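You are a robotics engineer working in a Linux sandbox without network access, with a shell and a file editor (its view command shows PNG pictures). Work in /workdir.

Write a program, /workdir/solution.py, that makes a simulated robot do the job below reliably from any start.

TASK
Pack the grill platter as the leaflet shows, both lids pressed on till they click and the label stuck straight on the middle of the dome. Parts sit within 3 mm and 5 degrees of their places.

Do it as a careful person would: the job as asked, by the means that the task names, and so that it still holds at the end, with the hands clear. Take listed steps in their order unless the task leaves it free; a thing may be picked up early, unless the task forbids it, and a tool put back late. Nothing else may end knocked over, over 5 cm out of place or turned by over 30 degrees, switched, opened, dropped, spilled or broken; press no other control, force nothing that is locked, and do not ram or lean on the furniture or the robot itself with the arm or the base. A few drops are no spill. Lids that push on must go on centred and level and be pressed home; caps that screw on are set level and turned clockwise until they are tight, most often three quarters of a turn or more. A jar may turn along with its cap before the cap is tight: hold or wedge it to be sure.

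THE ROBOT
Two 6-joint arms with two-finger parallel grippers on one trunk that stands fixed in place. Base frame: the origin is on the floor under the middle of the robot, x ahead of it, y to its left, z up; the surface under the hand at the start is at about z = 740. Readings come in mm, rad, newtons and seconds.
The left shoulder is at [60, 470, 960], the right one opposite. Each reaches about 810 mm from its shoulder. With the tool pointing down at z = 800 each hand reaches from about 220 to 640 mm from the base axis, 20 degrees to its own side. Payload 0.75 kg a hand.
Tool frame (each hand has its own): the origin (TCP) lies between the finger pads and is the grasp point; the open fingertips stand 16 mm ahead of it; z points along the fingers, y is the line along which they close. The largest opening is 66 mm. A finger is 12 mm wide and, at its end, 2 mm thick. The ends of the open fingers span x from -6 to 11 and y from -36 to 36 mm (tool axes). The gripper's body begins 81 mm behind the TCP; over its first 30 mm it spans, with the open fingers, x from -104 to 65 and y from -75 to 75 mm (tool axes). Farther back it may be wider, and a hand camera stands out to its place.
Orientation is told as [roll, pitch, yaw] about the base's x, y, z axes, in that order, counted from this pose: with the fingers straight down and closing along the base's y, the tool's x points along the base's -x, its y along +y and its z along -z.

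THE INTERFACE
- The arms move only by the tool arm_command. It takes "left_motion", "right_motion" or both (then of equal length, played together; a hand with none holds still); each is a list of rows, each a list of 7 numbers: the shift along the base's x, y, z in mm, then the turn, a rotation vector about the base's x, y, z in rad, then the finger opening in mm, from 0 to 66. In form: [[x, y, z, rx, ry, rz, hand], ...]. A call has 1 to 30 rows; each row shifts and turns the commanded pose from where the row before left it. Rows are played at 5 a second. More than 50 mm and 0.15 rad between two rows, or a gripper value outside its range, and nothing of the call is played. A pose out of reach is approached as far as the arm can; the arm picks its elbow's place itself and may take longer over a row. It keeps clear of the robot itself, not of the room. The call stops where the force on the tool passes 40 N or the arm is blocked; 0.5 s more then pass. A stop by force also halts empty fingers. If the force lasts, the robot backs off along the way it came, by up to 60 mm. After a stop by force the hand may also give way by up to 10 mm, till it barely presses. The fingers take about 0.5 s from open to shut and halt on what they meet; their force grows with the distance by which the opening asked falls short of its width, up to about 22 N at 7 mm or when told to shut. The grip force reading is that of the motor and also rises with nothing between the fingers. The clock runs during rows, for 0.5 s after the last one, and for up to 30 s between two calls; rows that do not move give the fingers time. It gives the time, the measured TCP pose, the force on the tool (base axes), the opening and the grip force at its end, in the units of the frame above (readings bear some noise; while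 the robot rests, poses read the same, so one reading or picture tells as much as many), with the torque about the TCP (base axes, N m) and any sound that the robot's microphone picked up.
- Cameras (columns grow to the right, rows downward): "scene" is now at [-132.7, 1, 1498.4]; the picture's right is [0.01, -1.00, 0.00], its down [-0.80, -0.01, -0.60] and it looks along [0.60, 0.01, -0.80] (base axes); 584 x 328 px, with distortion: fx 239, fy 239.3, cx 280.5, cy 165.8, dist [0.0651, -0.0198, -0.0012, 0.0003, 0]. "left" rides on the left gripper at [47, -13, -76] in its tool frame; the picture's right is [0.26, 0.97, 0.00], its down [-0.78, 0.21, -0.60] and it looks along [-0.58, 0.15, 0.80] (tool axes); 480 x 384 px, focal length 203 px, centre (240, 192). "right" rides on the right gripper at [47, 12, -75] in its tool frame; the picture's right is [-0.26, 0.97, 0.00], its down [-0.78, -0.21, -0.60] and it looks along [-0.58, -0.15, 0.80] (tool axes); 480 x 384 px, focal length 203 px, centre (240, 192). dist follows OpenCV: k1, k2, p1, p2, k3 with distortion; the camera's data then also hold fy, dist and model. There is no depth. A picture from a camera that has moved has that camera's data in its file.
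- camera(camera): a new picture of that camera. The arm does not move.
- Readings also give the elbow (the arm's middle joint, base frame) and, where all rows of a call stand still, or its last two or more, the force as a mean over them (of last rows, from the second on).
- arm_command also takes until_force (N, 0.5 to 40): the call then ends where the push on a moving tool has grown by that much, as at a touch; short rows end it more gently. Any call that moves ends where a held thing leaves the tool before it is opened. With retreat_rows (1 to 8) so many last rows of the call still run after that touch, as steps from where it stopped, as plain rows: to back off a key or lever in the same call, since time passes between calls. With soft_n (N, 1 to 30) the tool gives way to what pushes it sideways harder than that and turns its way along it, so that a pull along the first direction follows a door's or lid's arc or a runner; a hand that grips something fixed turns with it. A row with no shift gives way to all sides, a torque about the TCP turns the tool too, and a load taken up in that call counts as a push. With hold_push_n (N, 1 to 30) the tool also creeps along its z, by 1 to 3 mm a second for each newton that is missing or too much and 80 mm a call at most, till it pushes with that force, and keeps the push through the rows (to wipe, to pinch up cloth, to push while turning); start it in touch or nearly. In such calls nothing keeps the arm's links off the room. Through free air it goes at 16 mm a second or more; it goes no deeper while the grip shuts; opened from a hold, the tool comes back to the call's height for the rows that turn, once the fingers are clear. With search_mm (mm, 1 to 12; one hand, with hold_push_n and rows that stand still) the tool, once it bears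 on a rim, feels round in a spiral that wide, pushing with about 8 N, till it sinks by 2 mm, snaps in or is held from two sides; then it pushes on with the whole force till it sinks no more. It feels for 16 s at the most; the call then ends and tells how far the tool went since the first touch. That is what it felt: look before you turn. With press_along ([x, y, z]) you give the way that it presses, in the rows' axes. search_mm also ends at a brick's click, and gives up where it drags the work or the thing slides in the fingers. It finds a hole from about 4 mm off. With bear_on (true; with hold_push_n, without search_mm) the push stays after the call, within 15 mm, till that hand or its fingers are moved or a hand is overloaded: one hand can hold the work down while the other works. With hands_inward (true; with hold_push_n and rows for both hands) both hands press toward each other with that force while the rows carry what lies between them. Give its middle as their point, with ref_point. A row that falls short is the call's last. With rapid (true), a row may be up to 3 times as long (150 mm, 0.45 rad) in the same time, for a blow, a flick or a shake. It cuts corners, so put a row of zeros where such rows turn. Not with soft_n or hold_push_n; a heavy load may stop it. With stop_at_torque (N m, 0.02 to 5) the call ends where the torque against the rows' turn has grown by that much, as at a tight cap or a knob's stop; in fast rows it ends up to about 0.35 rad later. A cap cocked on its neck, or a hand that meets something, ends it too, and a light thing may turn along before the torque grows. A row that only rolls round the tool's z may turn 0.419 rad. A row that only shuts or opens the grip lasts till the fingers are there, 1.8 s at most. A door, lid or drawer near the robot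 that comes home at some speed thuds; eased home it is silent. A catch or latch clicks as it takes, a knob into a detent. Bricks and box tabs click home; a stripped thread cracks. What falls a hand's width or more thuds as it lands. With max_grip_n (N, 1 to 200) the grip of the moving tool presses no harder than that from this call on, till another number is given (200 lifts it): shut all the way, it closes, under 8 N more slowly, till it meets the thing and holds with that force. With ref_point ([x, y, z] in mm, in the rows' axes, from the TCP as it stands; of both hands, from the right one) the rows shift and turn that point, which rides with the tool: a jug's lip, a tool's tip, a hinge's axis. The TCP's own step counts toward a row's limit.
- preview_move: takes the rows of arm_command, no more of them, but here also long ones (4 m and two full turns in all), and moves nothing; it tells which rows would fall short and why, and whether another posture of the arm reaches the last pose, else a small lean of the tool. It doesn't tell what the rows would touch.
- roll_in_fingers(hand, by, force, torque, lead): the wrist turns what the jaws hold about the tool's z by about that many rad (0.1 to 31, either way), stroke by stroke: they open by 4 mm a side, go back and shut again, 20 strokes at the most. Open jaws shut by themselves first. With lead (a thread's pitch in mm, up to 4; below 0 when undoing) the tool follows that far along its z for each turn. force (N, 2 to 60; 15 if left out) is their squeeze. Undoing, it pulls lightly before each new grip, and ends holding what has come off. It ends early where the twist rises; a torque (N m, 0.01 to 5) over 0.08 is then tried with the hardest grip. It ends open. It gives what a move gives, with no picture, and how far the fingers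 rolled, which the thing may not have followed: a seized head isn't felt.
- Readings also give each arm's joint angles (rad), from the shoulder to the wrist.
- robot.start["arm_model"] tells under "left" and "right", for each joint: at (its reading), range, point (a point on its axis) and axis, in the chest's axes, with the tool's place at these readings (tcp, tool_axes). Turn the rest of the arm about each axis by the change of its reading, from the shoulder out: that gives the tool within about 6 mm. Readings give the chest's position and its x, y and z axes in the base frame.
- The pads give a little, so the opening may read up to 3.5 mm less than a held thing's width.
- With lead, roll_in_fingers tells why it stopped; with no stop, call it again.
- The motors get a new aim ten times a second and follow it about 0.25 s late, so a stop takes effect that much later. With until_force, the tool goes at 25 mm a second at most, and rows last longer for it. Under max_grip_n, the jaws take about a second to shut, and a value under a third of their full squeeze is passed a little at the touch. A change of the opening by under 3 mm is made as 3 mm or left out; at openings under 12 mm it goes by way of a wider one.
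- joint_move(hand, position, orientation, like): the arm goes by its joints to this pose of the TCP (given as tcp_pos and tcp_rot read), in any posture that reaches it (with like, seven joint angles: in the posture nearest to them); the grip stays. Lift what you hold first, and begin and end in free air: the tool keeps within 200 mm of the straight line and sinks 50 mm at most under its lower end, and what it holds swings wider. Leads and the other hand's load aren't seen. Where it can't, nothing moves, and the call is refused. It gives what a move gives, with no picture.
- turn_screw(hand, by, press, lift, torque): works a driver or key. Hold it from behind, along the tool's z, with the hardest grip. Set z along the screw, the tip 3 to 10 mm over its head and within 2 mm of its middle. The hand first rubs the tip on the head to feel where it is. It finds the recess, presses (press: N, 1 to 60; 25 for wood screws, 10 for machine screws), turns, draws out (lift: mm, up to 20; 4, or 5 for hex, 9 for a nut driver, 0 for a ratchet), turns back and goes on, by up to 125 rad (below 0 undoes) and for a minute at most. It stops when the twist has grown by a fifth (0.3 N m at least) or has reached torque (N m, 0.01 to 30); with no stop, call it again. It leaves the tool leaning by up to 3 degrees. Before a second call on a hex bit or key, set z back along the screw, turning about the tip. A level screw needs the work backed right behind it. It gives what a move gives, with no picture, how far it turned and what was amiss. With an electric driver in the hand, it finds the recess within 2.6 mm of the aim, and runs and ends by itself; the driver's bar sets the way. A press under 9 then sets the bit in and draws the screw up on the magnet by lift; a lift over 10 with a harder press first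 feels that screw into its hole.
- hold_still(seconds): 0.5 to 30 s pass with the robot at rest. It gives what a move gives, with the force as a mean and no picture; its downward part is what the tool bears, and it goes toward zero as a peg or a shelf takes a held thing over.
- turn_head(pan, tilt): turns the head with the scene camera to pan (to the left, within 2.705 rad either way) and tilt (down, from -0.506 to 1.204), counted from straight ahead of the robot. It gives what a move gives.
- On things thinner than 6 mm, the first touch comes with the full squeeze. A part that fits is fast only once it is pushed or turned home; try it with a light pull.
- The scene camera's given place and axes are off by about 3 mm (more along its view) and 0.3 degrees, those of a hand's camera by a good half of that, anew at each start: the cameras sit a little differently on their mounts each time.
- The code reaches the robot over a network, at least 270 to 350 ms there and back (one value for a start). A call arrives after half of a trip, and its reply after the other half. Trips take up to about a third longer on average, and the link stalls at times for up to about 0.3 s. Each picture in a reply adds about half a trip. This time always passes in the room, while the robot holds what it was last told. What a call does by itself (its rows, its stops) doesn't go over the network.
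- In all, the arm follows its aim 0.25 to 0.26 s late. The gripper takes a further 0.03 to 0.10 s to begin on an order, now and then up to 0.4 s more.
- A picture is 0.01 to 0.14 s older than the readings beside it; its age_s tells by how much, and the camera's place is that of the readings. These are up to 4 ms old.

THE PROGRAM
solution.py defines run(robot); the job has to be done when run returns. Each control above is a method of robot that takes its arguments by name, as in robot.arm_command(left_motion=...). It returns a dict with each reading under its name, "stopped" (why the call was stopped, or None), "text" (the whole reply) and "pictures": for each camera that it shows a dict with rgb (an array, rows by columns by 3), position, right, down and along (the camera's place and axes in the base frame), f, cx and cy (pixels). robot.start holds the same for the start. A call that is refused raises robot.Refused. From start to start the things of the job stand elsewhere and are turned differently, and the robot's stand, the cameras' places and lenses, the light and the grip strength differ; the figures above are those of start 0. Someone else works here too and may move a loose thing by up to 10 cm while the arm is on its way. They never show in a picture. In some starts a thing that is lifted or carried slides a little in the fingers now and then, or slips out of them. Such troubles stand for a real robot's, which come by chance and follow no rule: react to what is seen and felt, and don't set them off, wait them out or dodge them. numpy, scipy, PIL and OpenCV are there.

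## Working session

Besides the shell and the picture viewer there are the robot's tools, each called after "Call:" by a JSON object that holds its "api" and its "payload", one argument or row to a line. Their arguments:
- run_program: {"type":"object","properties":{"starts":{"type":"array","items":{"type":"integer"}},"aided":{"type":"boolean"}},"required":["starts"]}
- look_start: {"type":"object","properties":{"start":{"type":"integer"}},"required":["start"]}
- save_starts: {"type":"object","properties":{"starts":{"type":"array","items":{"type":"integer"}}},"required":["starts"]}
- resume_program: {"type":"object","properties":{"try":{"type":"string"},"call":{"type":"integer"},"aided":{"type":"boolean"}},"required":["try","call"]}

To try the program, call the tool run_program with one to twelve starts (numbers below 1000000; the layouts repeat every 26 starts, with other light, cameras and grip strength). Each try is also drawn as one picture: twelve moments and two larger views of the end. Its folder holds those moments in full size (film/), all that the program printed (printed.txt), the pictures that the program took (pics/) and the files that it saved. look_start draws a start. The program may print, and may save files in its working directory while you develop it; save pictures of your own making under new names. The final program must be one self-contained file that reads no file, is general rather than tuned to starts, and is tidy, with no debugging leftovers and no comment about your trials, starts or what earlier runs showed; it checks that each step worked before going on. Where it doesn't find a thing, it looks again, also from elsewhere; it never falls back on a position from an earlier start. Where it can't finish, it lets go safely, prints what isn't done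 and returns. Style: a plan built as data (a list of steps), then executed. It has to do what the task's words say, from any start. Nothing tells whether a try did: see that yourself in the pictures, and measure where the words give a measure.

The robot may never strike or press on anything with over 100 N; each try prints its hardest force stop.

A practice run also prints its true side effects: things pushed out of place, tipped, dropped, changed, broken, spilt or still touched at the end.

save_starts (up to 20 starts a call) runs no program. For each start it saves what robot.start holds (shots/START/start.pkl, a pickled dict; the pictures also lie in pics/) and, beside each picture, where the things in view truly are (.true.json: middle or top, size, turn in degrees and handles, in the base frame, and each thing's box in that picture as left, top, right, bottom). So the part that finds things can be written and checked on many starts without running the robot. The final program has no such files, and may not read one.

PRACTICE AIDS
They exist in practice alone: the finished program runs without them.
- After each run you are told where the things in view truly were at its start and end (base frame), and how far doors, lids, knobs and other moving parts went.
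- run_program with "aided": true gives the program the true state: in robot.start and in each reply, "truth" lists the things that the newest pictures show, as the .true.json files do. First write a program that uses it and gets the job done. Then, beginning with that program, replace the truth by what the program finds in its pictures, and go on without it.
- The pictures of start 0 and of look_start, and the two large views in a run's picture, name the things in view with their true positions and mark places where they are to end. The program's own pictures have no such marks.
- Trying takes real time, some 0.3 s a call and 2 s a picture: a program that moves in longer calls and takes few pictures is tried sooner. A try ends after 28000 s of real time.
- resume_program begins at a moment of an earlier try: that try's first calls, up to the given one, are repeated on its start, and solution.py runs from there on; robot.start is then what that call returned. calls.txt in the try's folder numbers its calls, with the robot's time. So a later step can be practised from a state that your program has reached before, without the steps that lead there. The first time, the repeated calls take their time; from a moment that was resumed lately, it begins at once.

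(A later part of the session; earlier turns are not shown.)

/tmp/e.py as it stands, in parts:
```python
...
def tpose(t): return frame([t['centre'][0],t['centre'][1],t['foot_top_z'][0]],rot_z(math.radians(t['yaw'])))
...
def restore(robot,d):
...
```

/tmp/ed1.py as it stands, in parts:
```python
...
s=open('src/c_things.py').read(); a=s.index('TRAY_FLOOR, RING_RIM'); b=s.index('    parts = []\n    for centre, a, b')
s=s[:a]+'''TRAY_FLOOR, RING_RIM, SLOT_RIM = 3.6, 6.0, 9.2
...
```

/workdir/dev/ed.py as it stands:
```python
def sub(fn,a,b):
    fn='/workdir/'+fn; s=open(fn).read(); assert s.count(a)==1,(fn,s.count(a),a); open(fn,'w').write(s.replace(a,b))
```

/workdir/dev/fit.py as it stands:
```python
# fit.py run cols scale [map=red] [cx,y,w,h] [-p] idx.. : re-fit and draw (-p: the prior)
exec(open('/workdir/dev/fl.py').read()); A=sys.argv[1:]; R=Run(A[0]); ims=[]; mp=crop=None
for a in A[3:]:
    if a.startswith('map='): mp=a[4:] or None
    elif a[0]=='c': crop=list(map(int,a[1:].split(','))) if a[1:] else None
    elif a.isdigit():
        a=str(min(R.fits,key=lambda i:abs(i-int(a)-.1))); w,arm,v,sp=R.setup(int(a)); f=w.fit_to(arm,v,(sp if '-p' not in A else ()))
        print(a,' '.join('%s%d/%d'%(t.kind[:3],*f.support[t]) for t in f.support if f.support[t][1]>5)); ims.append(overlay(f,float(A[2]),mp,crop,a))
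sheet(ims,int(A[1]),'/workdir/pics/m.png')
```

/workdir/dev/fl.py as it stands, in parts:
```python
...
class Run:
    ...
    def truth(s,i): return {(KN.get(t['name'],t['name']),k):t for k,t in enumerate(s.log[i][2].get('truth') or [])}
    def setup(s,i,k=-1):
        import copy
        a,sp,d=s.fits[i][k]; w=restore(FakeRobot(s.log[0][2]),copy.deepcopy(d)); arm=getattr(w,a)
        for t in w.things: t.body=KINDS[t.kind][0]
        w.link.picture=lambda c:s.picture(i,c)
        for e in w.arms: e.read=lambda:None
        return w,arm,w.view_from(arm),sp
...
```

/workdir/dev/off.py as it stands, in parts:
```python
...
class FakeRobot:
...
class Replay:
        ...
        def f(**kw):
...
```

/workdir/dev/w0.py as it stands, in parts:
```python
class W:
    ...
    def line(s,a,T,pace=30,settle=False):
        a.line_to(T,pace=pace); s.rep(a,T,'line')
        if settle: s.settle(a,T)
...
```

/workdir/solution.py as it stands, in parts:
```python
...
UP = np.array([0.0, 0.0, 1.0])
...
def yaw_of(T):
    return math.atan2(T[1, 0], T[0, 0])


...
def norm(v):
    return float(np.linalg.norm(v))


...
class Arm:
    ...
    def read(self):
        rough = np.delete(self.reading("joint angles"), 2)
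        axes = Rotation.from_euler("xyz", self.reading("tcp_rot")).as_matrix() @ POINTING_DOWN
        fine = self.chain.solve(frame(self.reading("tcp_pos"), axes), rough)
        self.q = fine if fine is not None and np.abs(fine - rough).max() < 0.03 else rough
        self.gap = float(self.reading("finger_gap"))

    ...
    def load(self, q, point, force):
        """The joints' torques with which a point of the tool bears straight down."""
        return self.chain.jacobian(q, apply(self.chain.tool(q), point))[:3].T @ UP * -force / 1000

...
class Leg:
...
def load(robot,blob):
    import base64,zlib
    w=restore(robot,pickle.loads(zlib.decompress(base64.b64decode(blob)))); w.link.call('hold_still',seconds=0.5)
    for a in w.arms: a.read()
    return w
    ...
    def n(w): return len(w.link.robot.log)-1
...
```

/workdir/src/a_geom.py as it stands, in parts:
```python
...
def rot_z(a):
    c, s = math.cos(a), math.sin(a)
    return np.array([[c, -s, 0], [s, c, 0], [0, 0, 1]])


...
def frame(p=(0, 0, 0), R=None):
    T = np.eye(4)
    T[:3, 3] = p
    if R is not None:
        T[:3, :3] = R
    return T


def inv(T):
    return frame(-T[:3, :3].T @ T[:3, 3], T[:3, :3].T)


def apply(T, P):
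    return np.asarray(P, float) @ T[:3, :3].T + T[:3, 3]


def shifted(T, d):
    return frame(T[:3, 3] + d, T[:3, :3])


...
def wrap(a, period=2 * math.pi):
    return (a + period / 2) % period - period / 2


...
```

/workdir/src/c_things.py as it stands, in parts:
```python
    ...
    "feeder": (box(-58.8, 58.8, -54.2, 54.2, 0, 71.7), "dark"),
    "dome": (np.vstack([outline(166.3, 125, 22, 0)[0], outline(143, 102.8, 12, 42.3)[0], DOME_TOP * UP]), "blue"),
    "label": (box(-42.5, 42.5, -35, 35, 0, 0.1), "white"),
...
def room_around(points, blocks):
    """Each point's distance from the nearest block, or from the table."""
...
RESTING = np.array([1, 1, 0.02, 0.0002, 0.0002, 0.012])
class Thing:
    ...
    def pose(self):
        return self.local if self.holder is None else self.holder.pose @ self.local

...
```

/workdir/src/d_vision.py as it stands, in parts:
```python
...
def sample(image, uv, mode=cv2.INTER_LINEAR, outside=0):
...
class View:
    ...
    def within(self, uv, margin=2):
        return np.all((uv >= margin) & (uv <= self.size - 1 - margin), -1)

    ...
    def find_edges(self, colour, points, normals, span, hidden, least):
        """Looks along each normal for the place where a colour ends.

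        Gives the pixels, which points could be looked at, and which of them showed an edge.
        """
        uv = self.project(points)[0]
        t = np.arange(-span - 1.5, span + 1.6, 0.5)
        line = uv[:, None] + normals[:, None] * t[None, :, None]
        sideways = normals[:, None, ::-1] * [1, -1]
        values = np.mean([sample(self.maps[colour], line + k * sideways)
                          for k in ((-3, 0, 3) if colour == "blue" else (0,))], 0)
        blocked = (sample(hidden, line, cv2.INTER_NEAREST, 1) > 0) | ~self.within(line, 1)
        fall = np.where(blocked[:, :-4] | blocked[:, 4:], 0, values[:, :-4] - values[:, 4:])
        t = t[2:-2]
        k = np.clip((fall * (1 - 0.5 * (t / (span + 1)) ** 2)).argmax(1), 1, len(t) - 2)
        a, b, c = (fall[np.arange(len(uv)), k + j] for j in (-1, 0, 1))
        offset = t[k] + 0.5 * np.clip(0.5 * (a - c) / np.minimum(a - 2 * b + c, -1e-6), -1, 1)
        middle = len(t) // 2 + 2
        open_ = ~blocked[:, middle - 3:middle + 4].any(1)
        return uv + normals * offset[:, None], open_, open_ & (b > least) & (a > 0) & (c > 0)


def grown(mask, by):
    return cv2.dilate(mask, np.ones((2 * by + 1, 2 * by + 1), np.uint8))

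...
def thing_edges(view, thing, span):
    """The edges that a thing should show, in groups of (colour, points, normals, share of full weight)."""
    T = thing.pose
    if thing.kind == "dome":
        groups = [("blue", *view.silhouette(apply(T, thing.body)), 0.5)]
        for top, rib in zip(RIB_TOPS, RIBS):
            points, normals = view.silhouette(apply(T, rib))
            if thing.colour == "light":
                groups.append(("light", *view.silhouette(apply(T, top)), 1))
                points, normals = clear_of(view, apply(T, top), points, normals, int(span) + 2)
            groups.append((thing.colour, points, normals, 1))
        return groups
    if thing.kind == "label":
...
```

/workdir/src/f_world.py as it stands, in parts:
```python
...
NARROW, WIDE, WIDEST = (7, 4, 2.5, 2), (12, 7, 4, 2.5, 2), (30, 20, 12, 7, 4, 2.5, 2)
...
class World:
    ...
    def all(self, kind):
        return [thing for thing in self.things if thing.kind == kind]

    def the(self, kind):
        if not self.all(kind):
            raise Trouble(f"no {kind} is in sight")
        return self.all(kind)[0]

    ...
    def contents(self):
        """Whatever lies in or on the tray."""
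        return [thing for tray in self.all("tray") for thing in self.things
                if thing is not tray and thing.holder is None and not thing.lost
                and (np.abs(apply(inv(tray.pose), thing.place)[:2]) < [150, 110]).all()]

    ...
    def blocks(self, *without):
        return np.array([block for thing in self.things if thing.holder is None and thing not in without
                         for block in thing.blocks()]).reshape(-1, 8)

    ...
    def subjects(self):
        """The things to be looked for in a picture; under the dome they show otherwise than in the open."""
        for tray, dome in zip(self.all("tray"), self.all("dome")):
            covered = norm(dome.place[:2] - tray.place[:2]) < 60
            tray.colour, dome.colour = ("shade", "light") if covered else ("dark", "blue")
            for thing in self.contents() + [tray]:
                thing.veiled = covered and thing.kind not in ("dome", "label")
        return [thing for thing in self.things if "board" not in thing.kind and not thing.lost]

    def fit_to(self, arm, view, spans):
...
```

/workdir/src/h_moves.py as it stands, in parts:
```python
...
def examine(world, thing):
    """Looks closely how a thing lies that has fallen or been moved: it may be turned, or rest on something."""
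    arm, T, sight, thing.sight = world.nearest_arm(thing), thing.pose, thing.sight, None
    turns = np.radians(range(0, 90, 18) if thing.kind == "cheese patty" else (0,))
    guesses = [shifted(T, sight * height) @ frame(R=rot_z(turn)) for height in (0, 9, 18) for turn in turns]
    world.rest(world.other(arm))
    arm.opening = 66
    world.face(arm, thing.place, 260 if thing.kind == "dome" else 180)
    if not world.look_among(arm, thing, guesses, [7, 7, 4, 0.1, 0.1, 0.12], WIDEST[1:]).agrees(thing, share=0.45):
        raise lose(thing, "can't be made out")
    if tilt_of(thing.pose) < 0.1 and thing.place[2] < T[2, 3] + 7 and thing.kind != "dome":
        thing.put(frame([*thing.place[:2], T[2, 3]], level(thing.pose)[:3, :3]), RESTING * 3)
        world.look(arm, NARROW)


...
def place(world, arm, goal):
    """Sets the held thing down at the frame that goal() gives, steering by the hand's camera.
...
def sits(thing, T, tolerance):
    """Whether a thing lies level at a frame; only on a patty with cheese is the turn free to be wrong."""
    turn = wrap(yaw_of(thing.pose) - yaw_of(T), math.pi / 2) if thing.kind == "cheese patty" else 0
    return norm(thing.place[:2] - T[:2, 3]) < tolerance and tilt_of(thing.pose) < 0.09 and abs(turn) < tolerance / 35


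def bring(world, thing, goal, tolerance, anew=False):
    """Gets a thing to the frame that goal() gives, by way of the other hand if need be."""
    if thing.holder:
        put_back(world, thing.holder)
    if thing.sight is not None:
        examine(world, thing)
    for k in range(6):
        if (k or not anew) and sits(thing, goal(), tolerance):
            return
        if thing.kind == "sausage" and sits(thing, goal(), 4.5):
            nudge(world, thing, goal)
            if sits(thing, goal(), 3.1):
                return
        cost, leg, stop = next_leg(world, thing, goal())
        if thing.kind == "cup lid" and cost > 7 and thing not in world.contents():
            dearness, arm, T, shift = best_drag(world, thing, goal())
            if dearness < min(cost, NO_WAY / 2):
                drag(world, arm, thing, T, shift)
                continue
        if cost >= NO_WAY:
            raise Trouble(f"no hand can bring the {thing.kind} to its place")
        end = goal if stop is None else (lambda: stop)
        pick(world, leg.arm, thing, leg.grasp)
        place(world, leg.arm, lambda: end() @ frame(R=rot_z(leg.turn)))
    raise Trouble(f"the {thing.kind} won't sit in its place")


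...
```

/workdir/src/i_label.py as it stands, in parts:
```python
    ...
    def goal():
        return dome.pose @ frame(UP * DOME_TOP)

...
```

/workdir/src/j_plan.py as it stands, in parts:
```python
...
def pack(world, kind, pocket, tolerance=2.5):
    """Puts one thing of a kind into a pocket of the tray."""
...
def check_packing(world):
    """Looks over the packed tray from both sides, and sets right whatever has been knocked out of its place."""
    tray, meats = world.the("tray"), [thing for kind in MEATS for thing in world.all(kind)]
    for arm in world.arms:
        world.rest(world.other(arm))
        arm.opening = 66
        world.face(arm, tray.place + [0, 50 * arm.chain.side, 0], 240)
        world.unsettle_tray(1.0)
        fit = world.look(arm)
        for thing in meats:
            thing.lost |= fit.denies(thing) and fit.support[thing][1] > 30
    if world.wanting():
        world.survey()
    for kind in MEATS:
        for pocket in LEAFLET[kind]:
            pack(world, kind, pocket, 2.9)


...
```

View /workdir/pics/m.png

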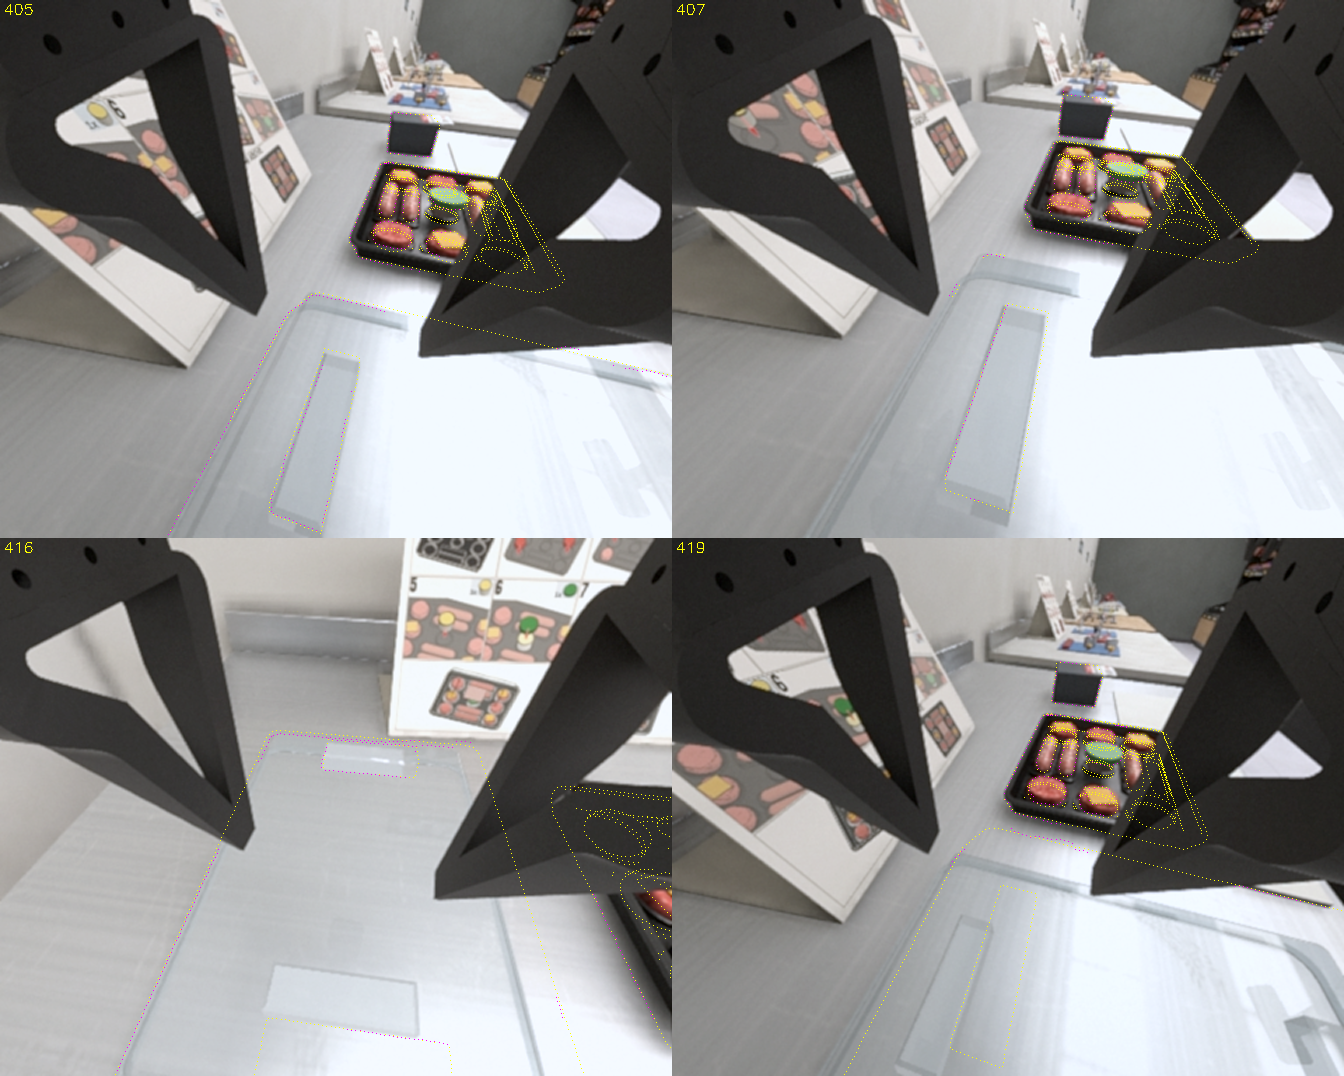

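```bash
cd /workdir && cp solution.py /tmp/old_solution.py && cat dev/off.py && cat > dev/d10.py <<'E'
# support of the dome in all looks of step 14 before it is covered
exec(open('/workdir/dev/fl.py').read())
from multiprocessing import Pool
def one(d):
    R=Run(d); out=[]
    m=[int(l.split()[0]) for l in open(d+'/trace.txt') if 'STEP 14' in l]
    if not m: return d,[]
    idx=[i for i in sorted(R.fits) if i>m[0]][:2 if 'start37' in d else 4]
    for i in idx:
        w,a,v,sp=R.setup(i,0); dome=w.the('dome'); p0=dome.pose; f=w.fit_to(a,v,sp); s=f.support.get(dome,(0,0))
        out.append((i,s,dome.pose[:3,3].copy(),yaw_of(dome.pose),a.pose[:3,3].copy()))
    return d,out
if __name__=='__main__':
    ds=sorted(glob.glob('/workdir/runs/039*')+glob.glob('/workdir/runs/04[01]*'))
    res=dict(Pool(2).map(one,ds)); pickle.dump(res,open('/tmp/d10_%s.pkl'%sys.argv[1],'wb'))
    old=pickle.load(open('/tmp/d10_old.pkl','rb'))
    for d in ds: print(d.split('/')[-1][4:].ljust(8),' | '.join('%.2f>%.2f (%3d) %.1f'%(o[1][0]/max(o[1][1],1),n[1][0]/max(n[1][1],1),n[1][1],norm(n[2]-n[4]-o[2]+o[4])) for o,n in zip(old[d],res[d]))) if sys.argv[1]!='old' else 0
E
export OMP_NUM_THREADS=1 OPENBLAS_NUM_THREADS=1; python dev/d10.py old
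cat > /tmp/p3.py <<'E'
exec(open('/workdir/dev/ed.py').read())
sub('src/d_vision.py','''        values = np.mean([sample(self.maps[colour], line + k * sideways)
                          for k in ((-3, 0, 3) if colour == "blue" else (0,))], 0)
        blocked = (sample(hidden, line, cv2.INTER_NEAREST, 1) > 0) | ~self.within(line, 1)
        fall = np.where(blocked[:, :-4] | blocked[:, 4:], 0, values[:, :-4] - values[:, 4:])
''','''        blocked = (sample(hidden, line, cv2.INTER_NEAREST, 1) > 0) | ~self.within(line, 1)

        def fall_of(name, asides=(0,)):
            values = np.mean([sample(self.maps[name], line + k * sideways) for k in asides], 0)
            return np.where(blocked[:, :-4] | blocked[:, 4:], 0, values[:, :-4] - values[:, 4:])

        if colour == "clear":
            # Clear plastic shows by its blue tinge, and by a step in brightness either way.
            fall = fall_of("blue", (-3, 0, 3)) + 0.4 * np.tanh(np.abs(fall_of("shade", (-2, 0, 2))) / 0.2)
            blocked |= (sample(self.maps["light"], line[:, len(t) // 2 - 5:len(t) // 2 + 6]) > 2.35).all(1)[:, None]
        else:
            fall = fall_of(colour)
''')
sub('src/d_vision.py','groups = [("blue", *view','groups = [("clear", *view')
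sub('src/c_things.py','DOME_TOP * UP]), "blue")','DOME_TOP * UP]), "clear")')
sub('src/f_world.py','("dark", "blue")','("dark", "clear")')
E
python /tmp/p3.py; grep -n '"blue"' src/*; dev/x.sh dev/none.py; python dev/d10.py new
```

```text
import pickle,glob,sys,time
for f in sorted(glob.glob('/workdir/src/[a-z]_*.py')): exec(compile(open(f).read(),f,'exec'))
np.set_printoptions(precision=1,suppress=True,linewidth=190,formatter={'float':lambda v:'%5.1f'%v})
KN={'platter tray':'tray','cheese-topped patty':'cheese patty','beef sausage':'sausage','clear dome lid':'dome','platter label':'label'}
def tpose(t): return frame([t['centre'][0],t['centre'][1],t['foot_top_z'][0]],rot_z(math.radians(t['yaw'])))
def sheet(ims,cols,fn='pics/m.png'):
    ims=list(ims);H=max(i.shape[0] for i in ims);W=max(i.shape[1] for i in ims)
    ims=[cv2.copyMakeBorder(i,0,H-i.shape[0],0,W-i.shape[1],0) for i in ims]
    while len(ims)%cols: ims.append(ims[0]*0)
    cv2.imwrite(fn,np.vstack([np.hstack(ims[r:r+cols]) for r in range(0,len(ims),cols)]))
def draw(view,Ps,sc=1.5,gamma=.7,rot=True,text=''):
    im=(255*np.clip(view.rgb[...,::-1]/255.,0,1)**gamma).astype(np.uint8); im=cv2.resize(im,None,fx=sc,fy=sc,interpolation=cv2.INTER_CUBIC)
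    for P,col in Ps:
        uv,d=view.project(P)
        for u in uv[d>5]:
            u=(u+.5)*sc-.5
            if 0<=u[0]<im.shape[1]-1 and 0<=u[1]<im.shape[0]-1: im[int(u[1]+.5),int(u[0]+.5)]=col
    im=im[::-1,::-1].copy() if rot else im
    cv2.putText(im,text,(3,14),0,.5,(0,255,255)); return im
class FakeRobot:
    class Refused(Exception): pass
    def __init__(s,start): s.start=start
class Replay:
    """Feeds a logged run back to the program."""
    class Refused(Exception): pass
    class End(BaseException): pass
    def __init__(s,folder,stop=None):
        s.log=[]; s.full=pickle.load(open(folder+'/log.pkl','rb')); s.files=sorted(glob.glob(folder+'/pics/*.png')); s.stop=stop
        s.n={c:[f for f in s.files if f.endswith(c+'.png')] for c in('scene','left','right')}
        s.start=s.next('start'); s.truth=s.start.get('truth')
    def next(s,name):
        if len(s.log)>=len(s.full) or (s.stop and len(s.log)>s.stop): raise s.End()
        n,kw,rep=s.full[len(s.log)]
        if n!=name: print('replay diverged at',len(s.log),n,name); raise s.End()
        s.log.append((n,kw,rep))
        if 'refused' in rep: raise s.Refused(rep['refused'])
        rep=dict(rep); rep['pictures']={c:dict(p,rgb=cv2.imread(s.n[c].pop(0))[...,::-1].copy()) for c,p in rep['pictures'].items()}
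        s.truth=rep.get('truth') or getattr(s,'truth',None)
        return rep
    def __getattr__(s,name):
        if name=='truth': raise AttributeError
        def kind(n,kw):
            if n!='arm_command': return n
            m=np.array(kw.get('left_motion') or kw.get('right_motion')); return 'move' if np.abs(m[:,:6]).max()>0 else 'grip'
        def f(**kw):
            k=kind(name,kw); peek=lambda: kind(*s.full[len(s.log)][:2]) if len(s.log)<len(s.full) else None
            if k=='move' and peek() not in('move',None): return s.last
            skipped=False
            while k!='move' and peek()=='move': s.last=s.next('arm_command'); skipped=True
            rep=s.next(name)
            if 't' in rep: s.last=rep
            elif skipped: rep=dict(s.last,pictures=rep['pictures'])
            return rep
        return f
def wire(B,n=20):
    return np.vstack([B[i]+(B[j]-B[i])*np.linspace(0,1,n)[:,None] for i in range(8) for j in range(i) if bin(i^j).count('1')==1])
src/d_vision.py:43:        self.maps["blue"] = blue * 0.06 / max(grain, 0.002)
src/d_vision.py:115:            fall = fall_of("blue", (-3, 0, 3)) + 0.4 * np.tanh(np.abs(fall_of("shade", (-2, 0, 2))) / 0.2)
2372 solution.py
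start18  0.78>0.93 (177) 0.5 | 0.63>0.95 (161) 0.5 | 0.77>0.74 ( 87) 0.4 | 0.95>0.96 (116) 0.3
start20  0.77>0.87 (196) 1.0 | 0.80>0.75 (225) 0.9 | 0.87>0.92 (182) 0.3 | 0.94>0.96 (183) 0.3
start8   0.88>0.92 (208) 0.5 | 0.88>0.90 (211) 1.4 | 0.72>0.86 (176) 0.3 | 0.94>0.94 (198) 0.6
start0   0.76>0.92 (198) 0.5 | 0.75>0.83 (218) 0.1 | 0.83>0.85 (108) 1.5 | 0.96>0.96 (100) 0.3
start1   0.70>0.95 (199) 0.9 | 0.62>0.88 (226) 0.6 | 0.56>0.75 (108) 1.2 | 0.95>0.95 (187) 0.2
start13  0.94>1.00 (197) 0.5 | 0.88>0.93 (222) 0.5 | 0.86>0.98 (103) 0.5 | 0.97>0.97 (105) 0.2
start2   0.87>0.98 (174) 0.8 | 0.76>0.79 (210) 0.4 | 0.79>0.90 (184) 0.2 | 0.95>0.96 (203) 0.2
start21  0.64>0.84 (317) 1.6 | 0.60>0.55 (199) 3.0 | 0.63>0.72 (225) 0.8 | 0.52>0.74 (187) 3.4
start23  0.81>0.91 (195) 0.3 | 0.76>0.81 (221) 0.3 | 0.66>0.75 (106) 0.9 | 0.95>0.95 (103) 0.1
start24  0.88>0.95 (195) 0.6 | 0.84>0.81 (220) 0.5 | 0.79>0.90 (315) 1.5 | 0.88>0.95 (192) 0.3
start25  0.69>0.89 (194) 0.3 | 0.72>0.85 (215) 0.1 | 0.65>0.78 (104) 0.4 | 0.98>0.97 (108) 1.5
start3   0.78>0.91 (194) 2.4 | 0.74>0.82 (216) 0.4 | 0.69>0.82 (160) 3.2 | 0.98>0.93 (172) 2.0
start4   0.67>0.94 (192) 2.9 | 0.74>0.85 (196) 1.0 | 0.76>0.95 (107) 0.5 | 0.94>0.94 (105) 0.1
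start5   0.79>0.86 (196) 0.5 | 0.76>0.79 (219) 0.2 | 0.81>0.88 (185) 4.4 | 0.91>0.95 (111) 0.7
start6   0.92>0.91 (193) 1.9 | 0.82>0.91 (207) 0.4 | 0.81>0.89 (177) 0.3 | 0.98>0.98 (174) 0.1
start25  0.66>0.79 (199) 0.5 | 0.67>0.79 (218) 0.3 | 0.47>0.83 (186) 2.2 | 0.97>0.97 (104) 0.6
start33  0.68>0.89 (196) 0.6 | 0.70>0.87 (224) 1.0 | 0.74>0.96 (101) 0.7 | 0.98>0.98 (101) 0.1
start35  0.80>0.93 (201) 0.2 | 0.76>0.88 (228) 0.3 | 0.78>0.71 (107) 1.2 | 0.91>0.90 (109) 0.9
start36  0.81>0.97 (200) 0.4 | 0.78>0.92 (227) 0.4 | 0.88>0.97 (117) 1.1 | 0.94>0.94 (112) 0.1
start37  0.51>0.63 (220) 1.5 | 0.40>0.88 (132) 1.2
start38  0.88>0.99 (154) 1.5 | 0.80>0.86 (188) 1.2 | 0.71>0.86 (162) 3.3 | 0.93>0.97 (187) 0.2
start40  0.68>0.81 (194) 0.6 | 0.65>0.84 (223) 1.7 | 0.58>0.87 (103) 2.4 | 0.93>0.93 (129) 0.4
start41  0.88>1.00 (202) 0.3 | 0.85>0.98 (225) 0.5 | 0.81>0.83 (189) 1.4 | 0.90>0.96 (108) 0.2
start42  0.89>0.97 (202) 1.2 | 0.79>0.84 (225) 0.2 | 0.75>0.92 (106) 2.0 | 0.94>0.96 (185) 2.2
start43  0.63>0.98 (199) 0.3 | 0.68>0.96 (229) 0.5 | 0.66>0.83 (112) 1.3 | 0.96>0.96 (111) 0.3
start45  0.72>0.91 (194) 0.5 | 0.69>0.81 (194) 0.7 | 0.74>0.87 (181) 0.1 | 0.97>0.97 (182) 0.2
start46  0.62>0.95 (197) 1.3 | 0.67>0.74 (223) 1.5 | 0.73>0.76 (183) 0.7 | 0.93>0.96 (179) 0.4
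```

```bash
cd /workdir && cat > /tmp/cmp.py <<'E'
exec(open('/workdir/dev/fl.py').read())
old,new=(pickle.load(open('/tmp/d10_%s.pkl'%k,'rb')) for k in('old','new')); E=[[],[],[],[]]
for d in old:
    R=Run(d)
    for k,(o,n) in enumerate(zip(old[d],new[d])):
        T={kk[0]:t for kk,t in R.truth(o[0]).items()}
        if 'dome' not in T: continue
        w=restore(FakeRobot(R.log[0][2]),R.fits[o[0]][0][2]); tt=[t for kk,t in R.truth(max(i for i in R.fits if i<old[d][0][0] and any(q[0]=='tray' for q in R.truth(i)))).items() if kk[0]=='tray'][0]
        off=np.r_[np.array(tt['centre'][:2])-w.the('tray').place[:2],0]; t=np.r_[T['dome']['centre'][:2],T['dome']['centre'][2]-31]
        E[k].append([np.r_[e[2]+off-t,np.degrees(wrap(e[3]-np.radians(T['dome']['yaw']),np.pi))] for e in(o,n)])
for e in E: e=np.array(e); print(len(e),'mean',e.mean(0).ravel(),'sd',e.std(0).ravel())
E
python /tmp/cmp.py; grep -A22 'STEP 8 ' runs/041_start41/trace.txt | cut -c1-160;  grep -A26 'STEP 7 ' runs/041_start41/trace.txt | cut -c1-160
```

```text
27 mean [  0.0  -0.3   0.0   0.1   0.1  -0.2  -0.0   0.2] sd [  2.6   1.1   0.1   0.6   2.7   1.0   0.1   0.5]
27 mean [  0.5   0.1   0.0   0.1   0.5   0.1  -0.0   0.1] sd [  2.9   1.3   0.1   0.6   2.8   1.2   0.0   0.6]
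26 mean [  0.0   0.1  -2.3  -0.3   0.1   0.3  -2.4  -0.0] sd [  3.1   1.7   2.3   0.8   3.1   1.5   2.0   0.7]
26 mean [ -0.2   0.7  -3.0  -0.2  -0.1   0.6  -2.9  -0.1] sd [  0.9   0.8   1.2   0.4   0.9   0.8   1.5   0.4]
279 STEP 8 pack a sausage t 688.7
279 PICK left sausage [326.0 210.5 748.0] tilt 7 stretch 0.648
  281 look l [ -0.4   0.8  -0.1] [  0.1   0.1   0.1] tra61/215
  283 look l [  0.1  -0.0   0.5] [ -0.0  -0.0  -0.1] tra38/114
    284 ease [  1.2   2.0   0.0] -> [ -1.1   0.4   0.0] 0.8deg
    285 ease [ -1.1   0.4 -30.7] -> [ -0.2   0.6   0.0] 0.7deg
  288 look l [  0.7  -1.2  -1.1] [ -0.1   0.1  -0.2] tra45/127 sau127/129
  288 look l [  0.7  -1.2  -1.1] [ -0.1   0.1  -0.2] tra45/125 sau127/130
   held gap 22.4 [  0.5  -0.1   0.2] [  0.5  -0.5   0.2] truth [ -1.7   2.0] z[784.0, 807.0] yaw -89 tilt 0
  290 look l [ -0.3   0.4   0.3] [  0.0   0.1  -0.1] tra206/218 sau115/131
  290 look l [ -0.3   0.4   0.3] [  0.0   0.1  -0.1] tra204/218 sau117/131
  292 look l [ -0.2   0.3  -0.3] [  0.0   0.1  -0.1] tra92/121 sau129/129
  292 look l [ -0.3   0.4  -0.1] [ -0.0   0.1  -0.1] tra91/119 sau129/129
    293 ease [  2.3  -0.2   0.0] -> [ -1.4   0.8  -0.2] 0.6deg
    294 ease [ -1.4   0.8   0.0] -> [  0.1   0.1  -0.3] 0.2deg
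  295 look l [  0.2   0.7  -0.1] [ -0.0   0.0   0.0] tra96/127 sau130/130
  295 look l [  0.1   0.7  -0.0] [ -0.0   0.0   0.0] tra97/131 sau130/130
    296 ease [  0.0  -0.1  -9.3] -> [ -1.2   1.3  -2.6] 0.3deg
    297 ease [ -1.2   1.3  -2.6] -> [ -1.9   1.5  -1.9] 0.5deg
    298 ease [ -1.9   1.5  -1.9] -> [  1.2  -0.2   0.6] 0.3deg
    299 ease [  1.2  -0.2   0.0] -> [  0.0   0.2   0.1] 0.7deg
  300 look l [ -0.0  -0.1  -0.1] [ -0.1   0.0  -0.1] tra95/125 sau131/131
  300 look l [ -0.0  -0.0  -0.1] [ -0.1   0.0  -0.1] tra99/132 sau130/130
256 STEP 7 pack a sausage t 639.6
256 PICK left sausage [276.2 210.4 748.0] tilt 17 stretch 0.465
  258 look l [ -0.0  -0.6  -0.7] [  0.0  -0.0  -0.2] tra240/295
  260 look l [ -0.2  -0.1  -0.0] [  0.0   0.1   0.0] tra101/156
    261 ease [ -0.3  -1.0 -29.0] -> [ -0.2  -2.1   1.6] 1.2deg
    262 ease [ -0.2  -2.1   1.6] -> [ -0.7   0.3  -0.1] 0.5deg
  265 look l [ -0.3   0.1  -0.1] [  0.1   0.1  -0.1] tra114/166 sau124/126
  265 look l [ -0.3   0.1  -0.1] [  0.1   0.1  -0.1] tra116/169 sau125/126
   held gap 22.4 [  0.9  -0.0   0.2] [ -0.3  -0.2   0.1] truth [ -2.3   1.4] z[783.0, 806.0] yaw -90 tilt 0
  268 look l [ -1.2  -1.0  -0.6] [ -0.0   0.2  -0.1] tra109/116 sau127/127 cup11/13
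  268 look l [ -1.2  -0.9  -0.6] [ -0.0   0.2  -0.1] tra109/115 sau126/126 cup11/13
  270 look l [ -0.1  -0.3  -0.3] [  0.1  -0.0   0.1] tra89/108 sau124/128 cup12/12
  270 look l [ -0.1  -0.3  -0.3] [  0.1  -0.0   0.1] tra88/108 sau123/127 cup12/12
    271 ease [ -1.2   2.5  -5.8] -> [  2.1  -0.6   1.7] 0.5deg
    272 ease [  2.1  -0.6   0.0] -> [  0.6  -0.3  -1.2] 0.7deg
  273 look l [ -0.0  -0.4   0.3] [ -0.0  -0.0  -0.1] tra88/110 sau127/127 cup13/13
  273 look l [  0.0  -0.4   0.3] [ -0.0  -0.0  -0.1] tra85/108 sau127/127 cup13/13
    274 ease [  0.5  -0.1  -8.0] -> [  1.0   0.7   0.8] 1.3deg
    275 ease [  1.0   0.7   0.0] -> [ -0.4   1.0  -1.3] 1.5deg
  276 look l [ -0.4  -0.1  -0.1] [ -0.0   0.1   0.1] tra67/98 sau127/127 cup13/13
  276 look l [ -0.4  -0.1  -0.1] [ -0.0   0.1   0.1] tra67/98 sau127/127 cup13/13
  279 look l [  0.2  -0.2  -0.7] [ -0.0  -0.0  -0.0] tra162/171 cup20/21
279 SET sausage off [ -0.3  -0.5   0.0] truth [ -0.7  -1.8] z[744.0, 767.0] yaw -96 tilt 0 | tray truth [ -0.9   0.7] 
279 STEP 8 pack a sausage t 688.7
279 PICK left sausage [326.0 210.5 748.0] tilt 7 stretch 0.648
  281 look l [ -0.4   0.8  -0.1] [  0.1   0.1   0.1] tra61/215
  283 look l [  0.1  -0.0   0.5] [ -0.0  -0.0  -0.1] tra38/114
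```

```bash
cd /workdir && cat > dev/sa.py <<'E'
# believed and true offsets of the packed sausages (along, across) at some states
exec(open('/workdir/dev/fl.py').read())
for a in sys.argv[1:]:
  for d in sorted(glob.glob('/workdir/runs/'+a)):
    log=pickle.load(open(d+'/log.pkl','rb')); o=d.split('/')[-1].ljust(12)
    if not os.path.exists(d+'/state14.pkl'): continue
    st=pickle.load(open(d+'/state14.pkl','rb')); tr=[e[2]['truth'] for e in log[:st['at']] if e[2].get('truth') and any(t['name']=='platter tray' for t in e[2]['truth'])][-1]
    tray=[t for t in tr if t['name']=='platter tray'][0]; pat=[t for t in tr if 'sausage' in t['name'] and 'beef' in t['name']]
    for f in('state13','state14'):
        w=restore(FakeRobot(log[0][2]),pickle.load(open(d+'/%s.pkl'%f,'rb'))); L=sorted([apply(inv(w.the('tray').pose),s.place) for s in w.all('sausage')],key=lambda p:-p[1]); o+=' | '+' '.join('%4.1f'%p[0] for p in L)
    L=sorted([apply(inv(tpose(tray)),t['centre']) for t in pat],key=lambda p:-p[1]); print(o,'| true',' '.join('%4.1f'%p[0] for p in L),sorted({t['size'][0] for t in pat}))
E
python dev/sa.py '039*' '04[01]*'; python dev/fit.py 041_start41 2 1.4 276 279
```

```text
039_start18  |  0.3  0.2  0.4 -1.5 | -0.2  0.1  0.1 -1.2 | true  0.1 -1.0  0.1  0.1 [110.0]
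039_start20  | -0.6  0.8 -0.6 -0.6 | -0.6  1.0 -0.6 -0.1 | true -1.0  0.0 -1.0  0.0 [110.0]
039_start8   |  0.5 -0.8 -0.1 -1.7 |  0.7 -0.8 -0.1 -1.0 | true  0.5 -0.6  0.6  0.5 [110.0]
040_start0   | -0.2 -0.1 -0.6 -1.7 | -0.3 -0.0 -0.6 -1.1 | true  0.0 -0.2 -0.7 -1.0 [110.0]
040_start1   |  0.7  0.4 -0.9 -1.3 |  0.5  0.4 -1.1 -0.9 | true  1.5  0.9 -0.9 -0.5 [110.0]
040_start13  |  2.8  1.0 -1.1 -0.6 |  2.2  0.9 -1.0 -0.9 | true  2.5  1.1 -0.1 -0.5 [110.0]
040_start2   |  0.1 -0.4  0.2 -1.1 |  0.3 -0.4  0.5 -0.2 | true  1.5  0.6  0.4 -0.5 [110.0]
040_start21  |  0.6  1.1 -1.1 -0.8 |  0.5  1.1 -0.8 -0.2 | true  0.5  0.9  0.1  0.5 [110.0]
040_start23  |  0.0 -0.1  0.4 -1.3 |  0.6  0.4  0.3 -0.5 | true -0.1 -0.6  0.4 -0.1 [110.0]
040_start24  |  0.7  0.6 -0.1 -1.5 |  0.9  0.8 -0.0 -0.8 | true  0.5  0.9  0.1 -0.5 [110.0]
040_start25  | -0.4  0.0 -0.6 -0.9 | -0.3  0.2 -0.5 -0.2 | true  1.0  0.3 -0.2  0.0 [110.0]
040_start3   | -0.7  0.0 -0.1 -1.8 | -0.2  0.2  0.2 -0.9 | true -0.0  0.2  0.8 -1.0 [110.0]
040_start4   |  1.3  0.5  0.1 -0.4 |  1.5  0.6 -0.4  0.1 | true  1.5  0.7 -0.7  0.5 [110.0]
040_start5   |  0.1 -0.3 -1.2 -1.5 |  0.0 -0.3 -1.3 -0.9 | true  1.0 -0.3 -0.8 -1.1 [110.0]
040_start6   | -0.1 -0.3  0.2 -1.1 |  0.1 -0.1  0.0 -0.6 | true -0.4 -0.3  1.4  0.5 [110.0]
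041_start25  | -0.2  0.5 -0.2 -1.9 | -0.4  0.6 -0.1 -1.0 | true  0.0  0.2 -0.2 -0.9 [110.0]
041_start33  |  0.1 -0.5 -1.2 -0.9 |  0.4 -0.4 -1.1 -0.1 | true -0.5 -0.9 -0.1  0.5 [110.0]
041_start35  | -0.4 -0.4 -0.4 -1.8 | -0.6 -0.4 -0.1 -0.9 | true  0.0 -1.0  0.0 -1.0 [110.0]
041_start36  |  0.9 -0.3 -0.1 -1.5 |  0.7 -0.3 -0.1 -0.7 | true  1.0  0.0  0.0  0.0 [110.0]
041_start37  |  0.3  2.0 -0.2  1.1 |  0.2  1.7 -0.5  0.6 | true  0.0  2.0  0.0  1.0 [110.0]
041_start38  | -0.8 -0.1 -0.7 -1.3 | -0.7 -0.1 -0.7 -0.4 | true -0.5  0.1 -1.1 -0.5 [110.0]
041_start40  |  0.2 -0.3  0.7  0.4 |  0.3 -0.2  0.6  0.8 | true  1.0  0.3 -0.3 -0.0 [110.0]
041_start41  |  1.5  0.5 -1.2 -0.9 |  1.7  0.6 -1.0  0.1 | true  2.9  1.5 -0.8  0.0 [110.0]
041_start42  | -0.9  0.4 -0.5 -1.1 | -1.0  0.5 -0.3  0.0 | true -1.5 -0.7  0.6  0.5 [110.0]
041_start43  |  0.6  0.2 -0.7 -1.1 |  0.5  0.2 -0.7 -0.6 | true  0.0 -0.2 -0.7 -0.0 [110.0]
041_start45  |  0.5 -0.3 -0.7 -2.3 |  0.1 -0.5 -0.8 -2.0 | true  1.9  0.0 -0.2 -1.1 [110.0]
041_start46  |  0.2  0.2 -0.0 -1.3 |  0.1  0.4 -0.0 -0.4 | true  0.0  0.0  0.0  0.0 [110.0]
276 tra67/98 fee29/29 che20/21 sau127/127 cup13/13
279 tra166/172 fee37/37 che26/28 sau107/107 cup20/21
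```

View /workdir/pics/m.png

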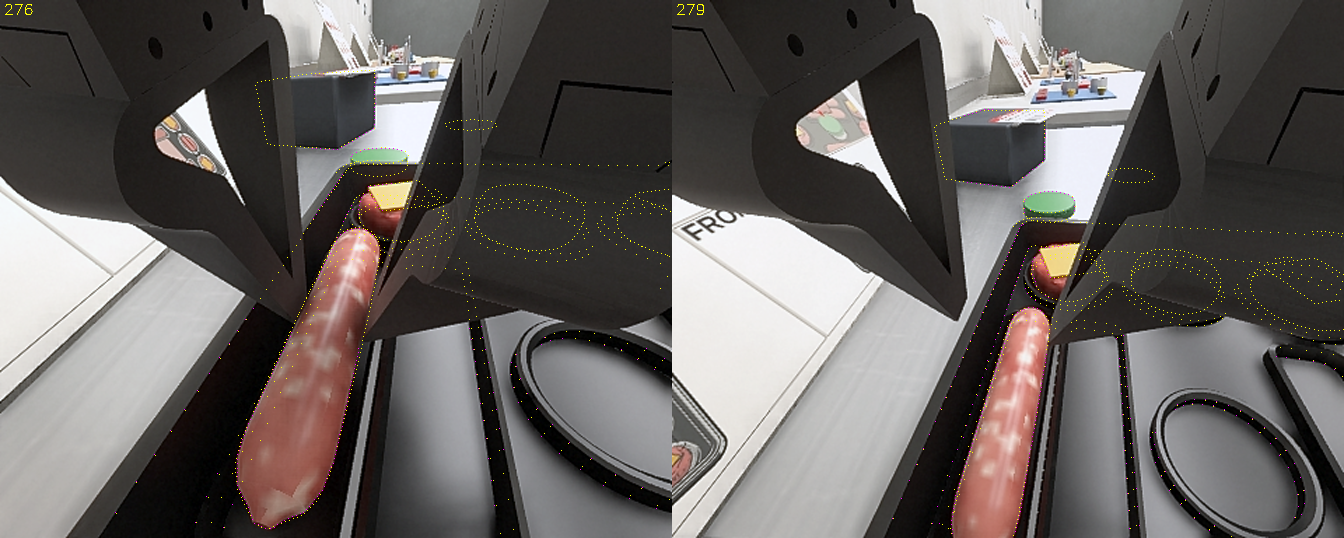

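```bash
cd /workdir && cat > /tmp/p4.py <<'E'
exec(open('/workdir/dev/ed.py').read())
sub('src/h_moves.py','''    guesses = [shifted(T, sight * height) @ frame(R=rot_z(turn)) for height in (0, 9, 18) for turn in turns]
''','''    footprint = apply(T, thing.body * [1.1, 1.1, 0]) + 6 * UP
    alone = thing not in world.contents() and room_around(footprint, world.blocks(thing)).min() > 5
    heights, spread = ((0,), RESTING * 7) if alone else ((0, 9, 18), [7, 7, 4, 0.1, 0.1, 0.12])
    guesses = [shifted(T, sight * height) @ frame(R=rot_z(turn)) for height in heights for turn in turns]
''')
sub('src/h_moves.py','guesses, [7, 7, 4, 0.1, 0.1, 0.12], WIDEST','guesses, spread, WIDEST')
sub('src/h_moves.py','abs(turn) < tolerance / 35','abs(turn) < 0.06')
sub('src/h_moves.py','if sits(thing, goal(), 3.1):','if sits(thing, goal(), 2.7):')
sub('src/j_plan.py','pack(world, kind, pocket, 2.9)','pack(world, kind, pocket, 1.7 if kind == "sausage" else 2.9)')
E
python /tmp/p4.py; cat dev/rec.py; python - <<'E'
import glob,pickle,numpy as np
for r in sorted(glob.glob('/workdir/runs/0[34]*')):
    try: log=pickle.load(open(r+'/log.pkl','rb'))
    except Exception: continue
    tr=open(r+'/trace.txt').read().splitlines() if glob.glob(r+'/trace.txt') else []
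    for i,(n,kw,rep) in enumerate(log):
        if 'left the tool' in str(rep.get('stopped')):
            a='left' if 'left_motion' in kw else 'right'; p=[e[2][a+'_tcp_pos'] for e in log[:i] if 't' in e[2]][-1]
            pk=[l for l in tr if (' PICK ' in l or 'PEEL' in l) and int(l.split()[0])<i]
            print(r[14:],i,'pick#',len(pk),pk and pk[-1][:32],rep['stopped'][11:17],'of',len(kw[a+'_motion']),p,'->',rep[a+'_tcp_pos'])
E
```

```text
import pickle, traceback
np.set_printoptions(precision=1,suppress=True,linewidth=190,formatter={'float':lambda v:'%5.1f'%v})


class Rec:
    def __init__(s,robot):
        s._r=robot; s.start=robot.start; s.Refused=robot.Refused; s.log=[('start',{},s.slim(robot.start))]; s.truth=robot.start.get('truth')
    def slim(s,rep):
        d=dict(rep); d['pictures']={k:{a:b for a,b in p.items() if a!='rgb'} for k,p in rep.get('pictures',{}).items()}; return d
    def __getattr__(s,name):
        def f(**kw):
            try: rep=getattr(s._r,name)(**kw)
            except s.Refused as e:
                s.log.append((name,kw,{'refused':str(e)})); raise
            s.log.append((name,kw,s.slim(rep))); s.truth=rep.get('truth') or s.truth
            return rep
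        return f
_run=run
def run(robot):
    r=Rec(robot)
    try: _run(r)
    except Exception: traceback.print_exc(file=__import__('sys').stdout)
    finally: pickle.dump(r.log,open('log.pkl','wb'))
035_start1 45 pick# 2 37 PICK left plain patty [318.0  row 7  of 9 [314.9, -157.1, 768.1] -> [315.7, -155.4, 799.6]
035_start3 275 pick# 12 265 PICK left butter cup [551.4  row 12 of 30 [533.0, -39.3, 809.2] -> [544.6, 58.3, 814.5]
037_start15 182 pick# 8 167 PICK right cheese patty [391 row 7  of 9 [379.6, -253.9, 770.5] -> [382.3, -257.3, 804.2]
037_start16 44 pick# 2 34 PICK left plain patty [298.7  row 23 of 30 [301.2, -158.4, 802.4] -> [393.6, 4.3, 812.6]
037_start9 152 pick# 7 142 PICK right cheese patty [374 row 8  of 9 [372.2, -188.9, 773.3] -> [369.5, -191.3, 804.7]
038_start11 185 pick# 8 174 PICK right cheese patty [432 row 7  of 10 [427.8, -306.8, 772.3] -> [430.8, -304.6, 809.3]
038_start15 105 pick# 4 95 PICK left plain patty [303.2  row 8  of 9 [294.2, -77.9, 770.3] -> [297.0, -77.8, 808.3]
040_start1 26 pick# 1 15 PICK left plain patty [317.6  row 9  of 27 [317.7, -74.5, 797.9] -> [446.4, 30.4, 804.2]
040_start24 384 pick# 16 373 PICK left dome [403.2 542.6  row 6  of 9 [312.2, 553.3, 802.5] -> [309.7, 554.7, 836.1]
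040_start25 390 pick# 15 369 PEEL_LABEL t 876.7 row 5  of 27 [452.5, -242.3, 772.1] -> [452.4, -251.8, 771.1]
041_start40 158 pick# 7 143 PICK left cheese patty [442. row 9  of 9 [439.3, -43.2, 771.2] -> [438.8, -41.6, 802.0]
041_start40 211 pick# 9 196 PICK left cheese patty [299. row 8  of 28 [295.2, -122.0, 797.5] -> [361.2, -71.8, 810.6]
041_start42 177 pick# 8 163 PICK right cheese patty [395 row 7  of 30 [383.0, -247.7, 803.4] -> [403.4, -175.4, 798.1]
```

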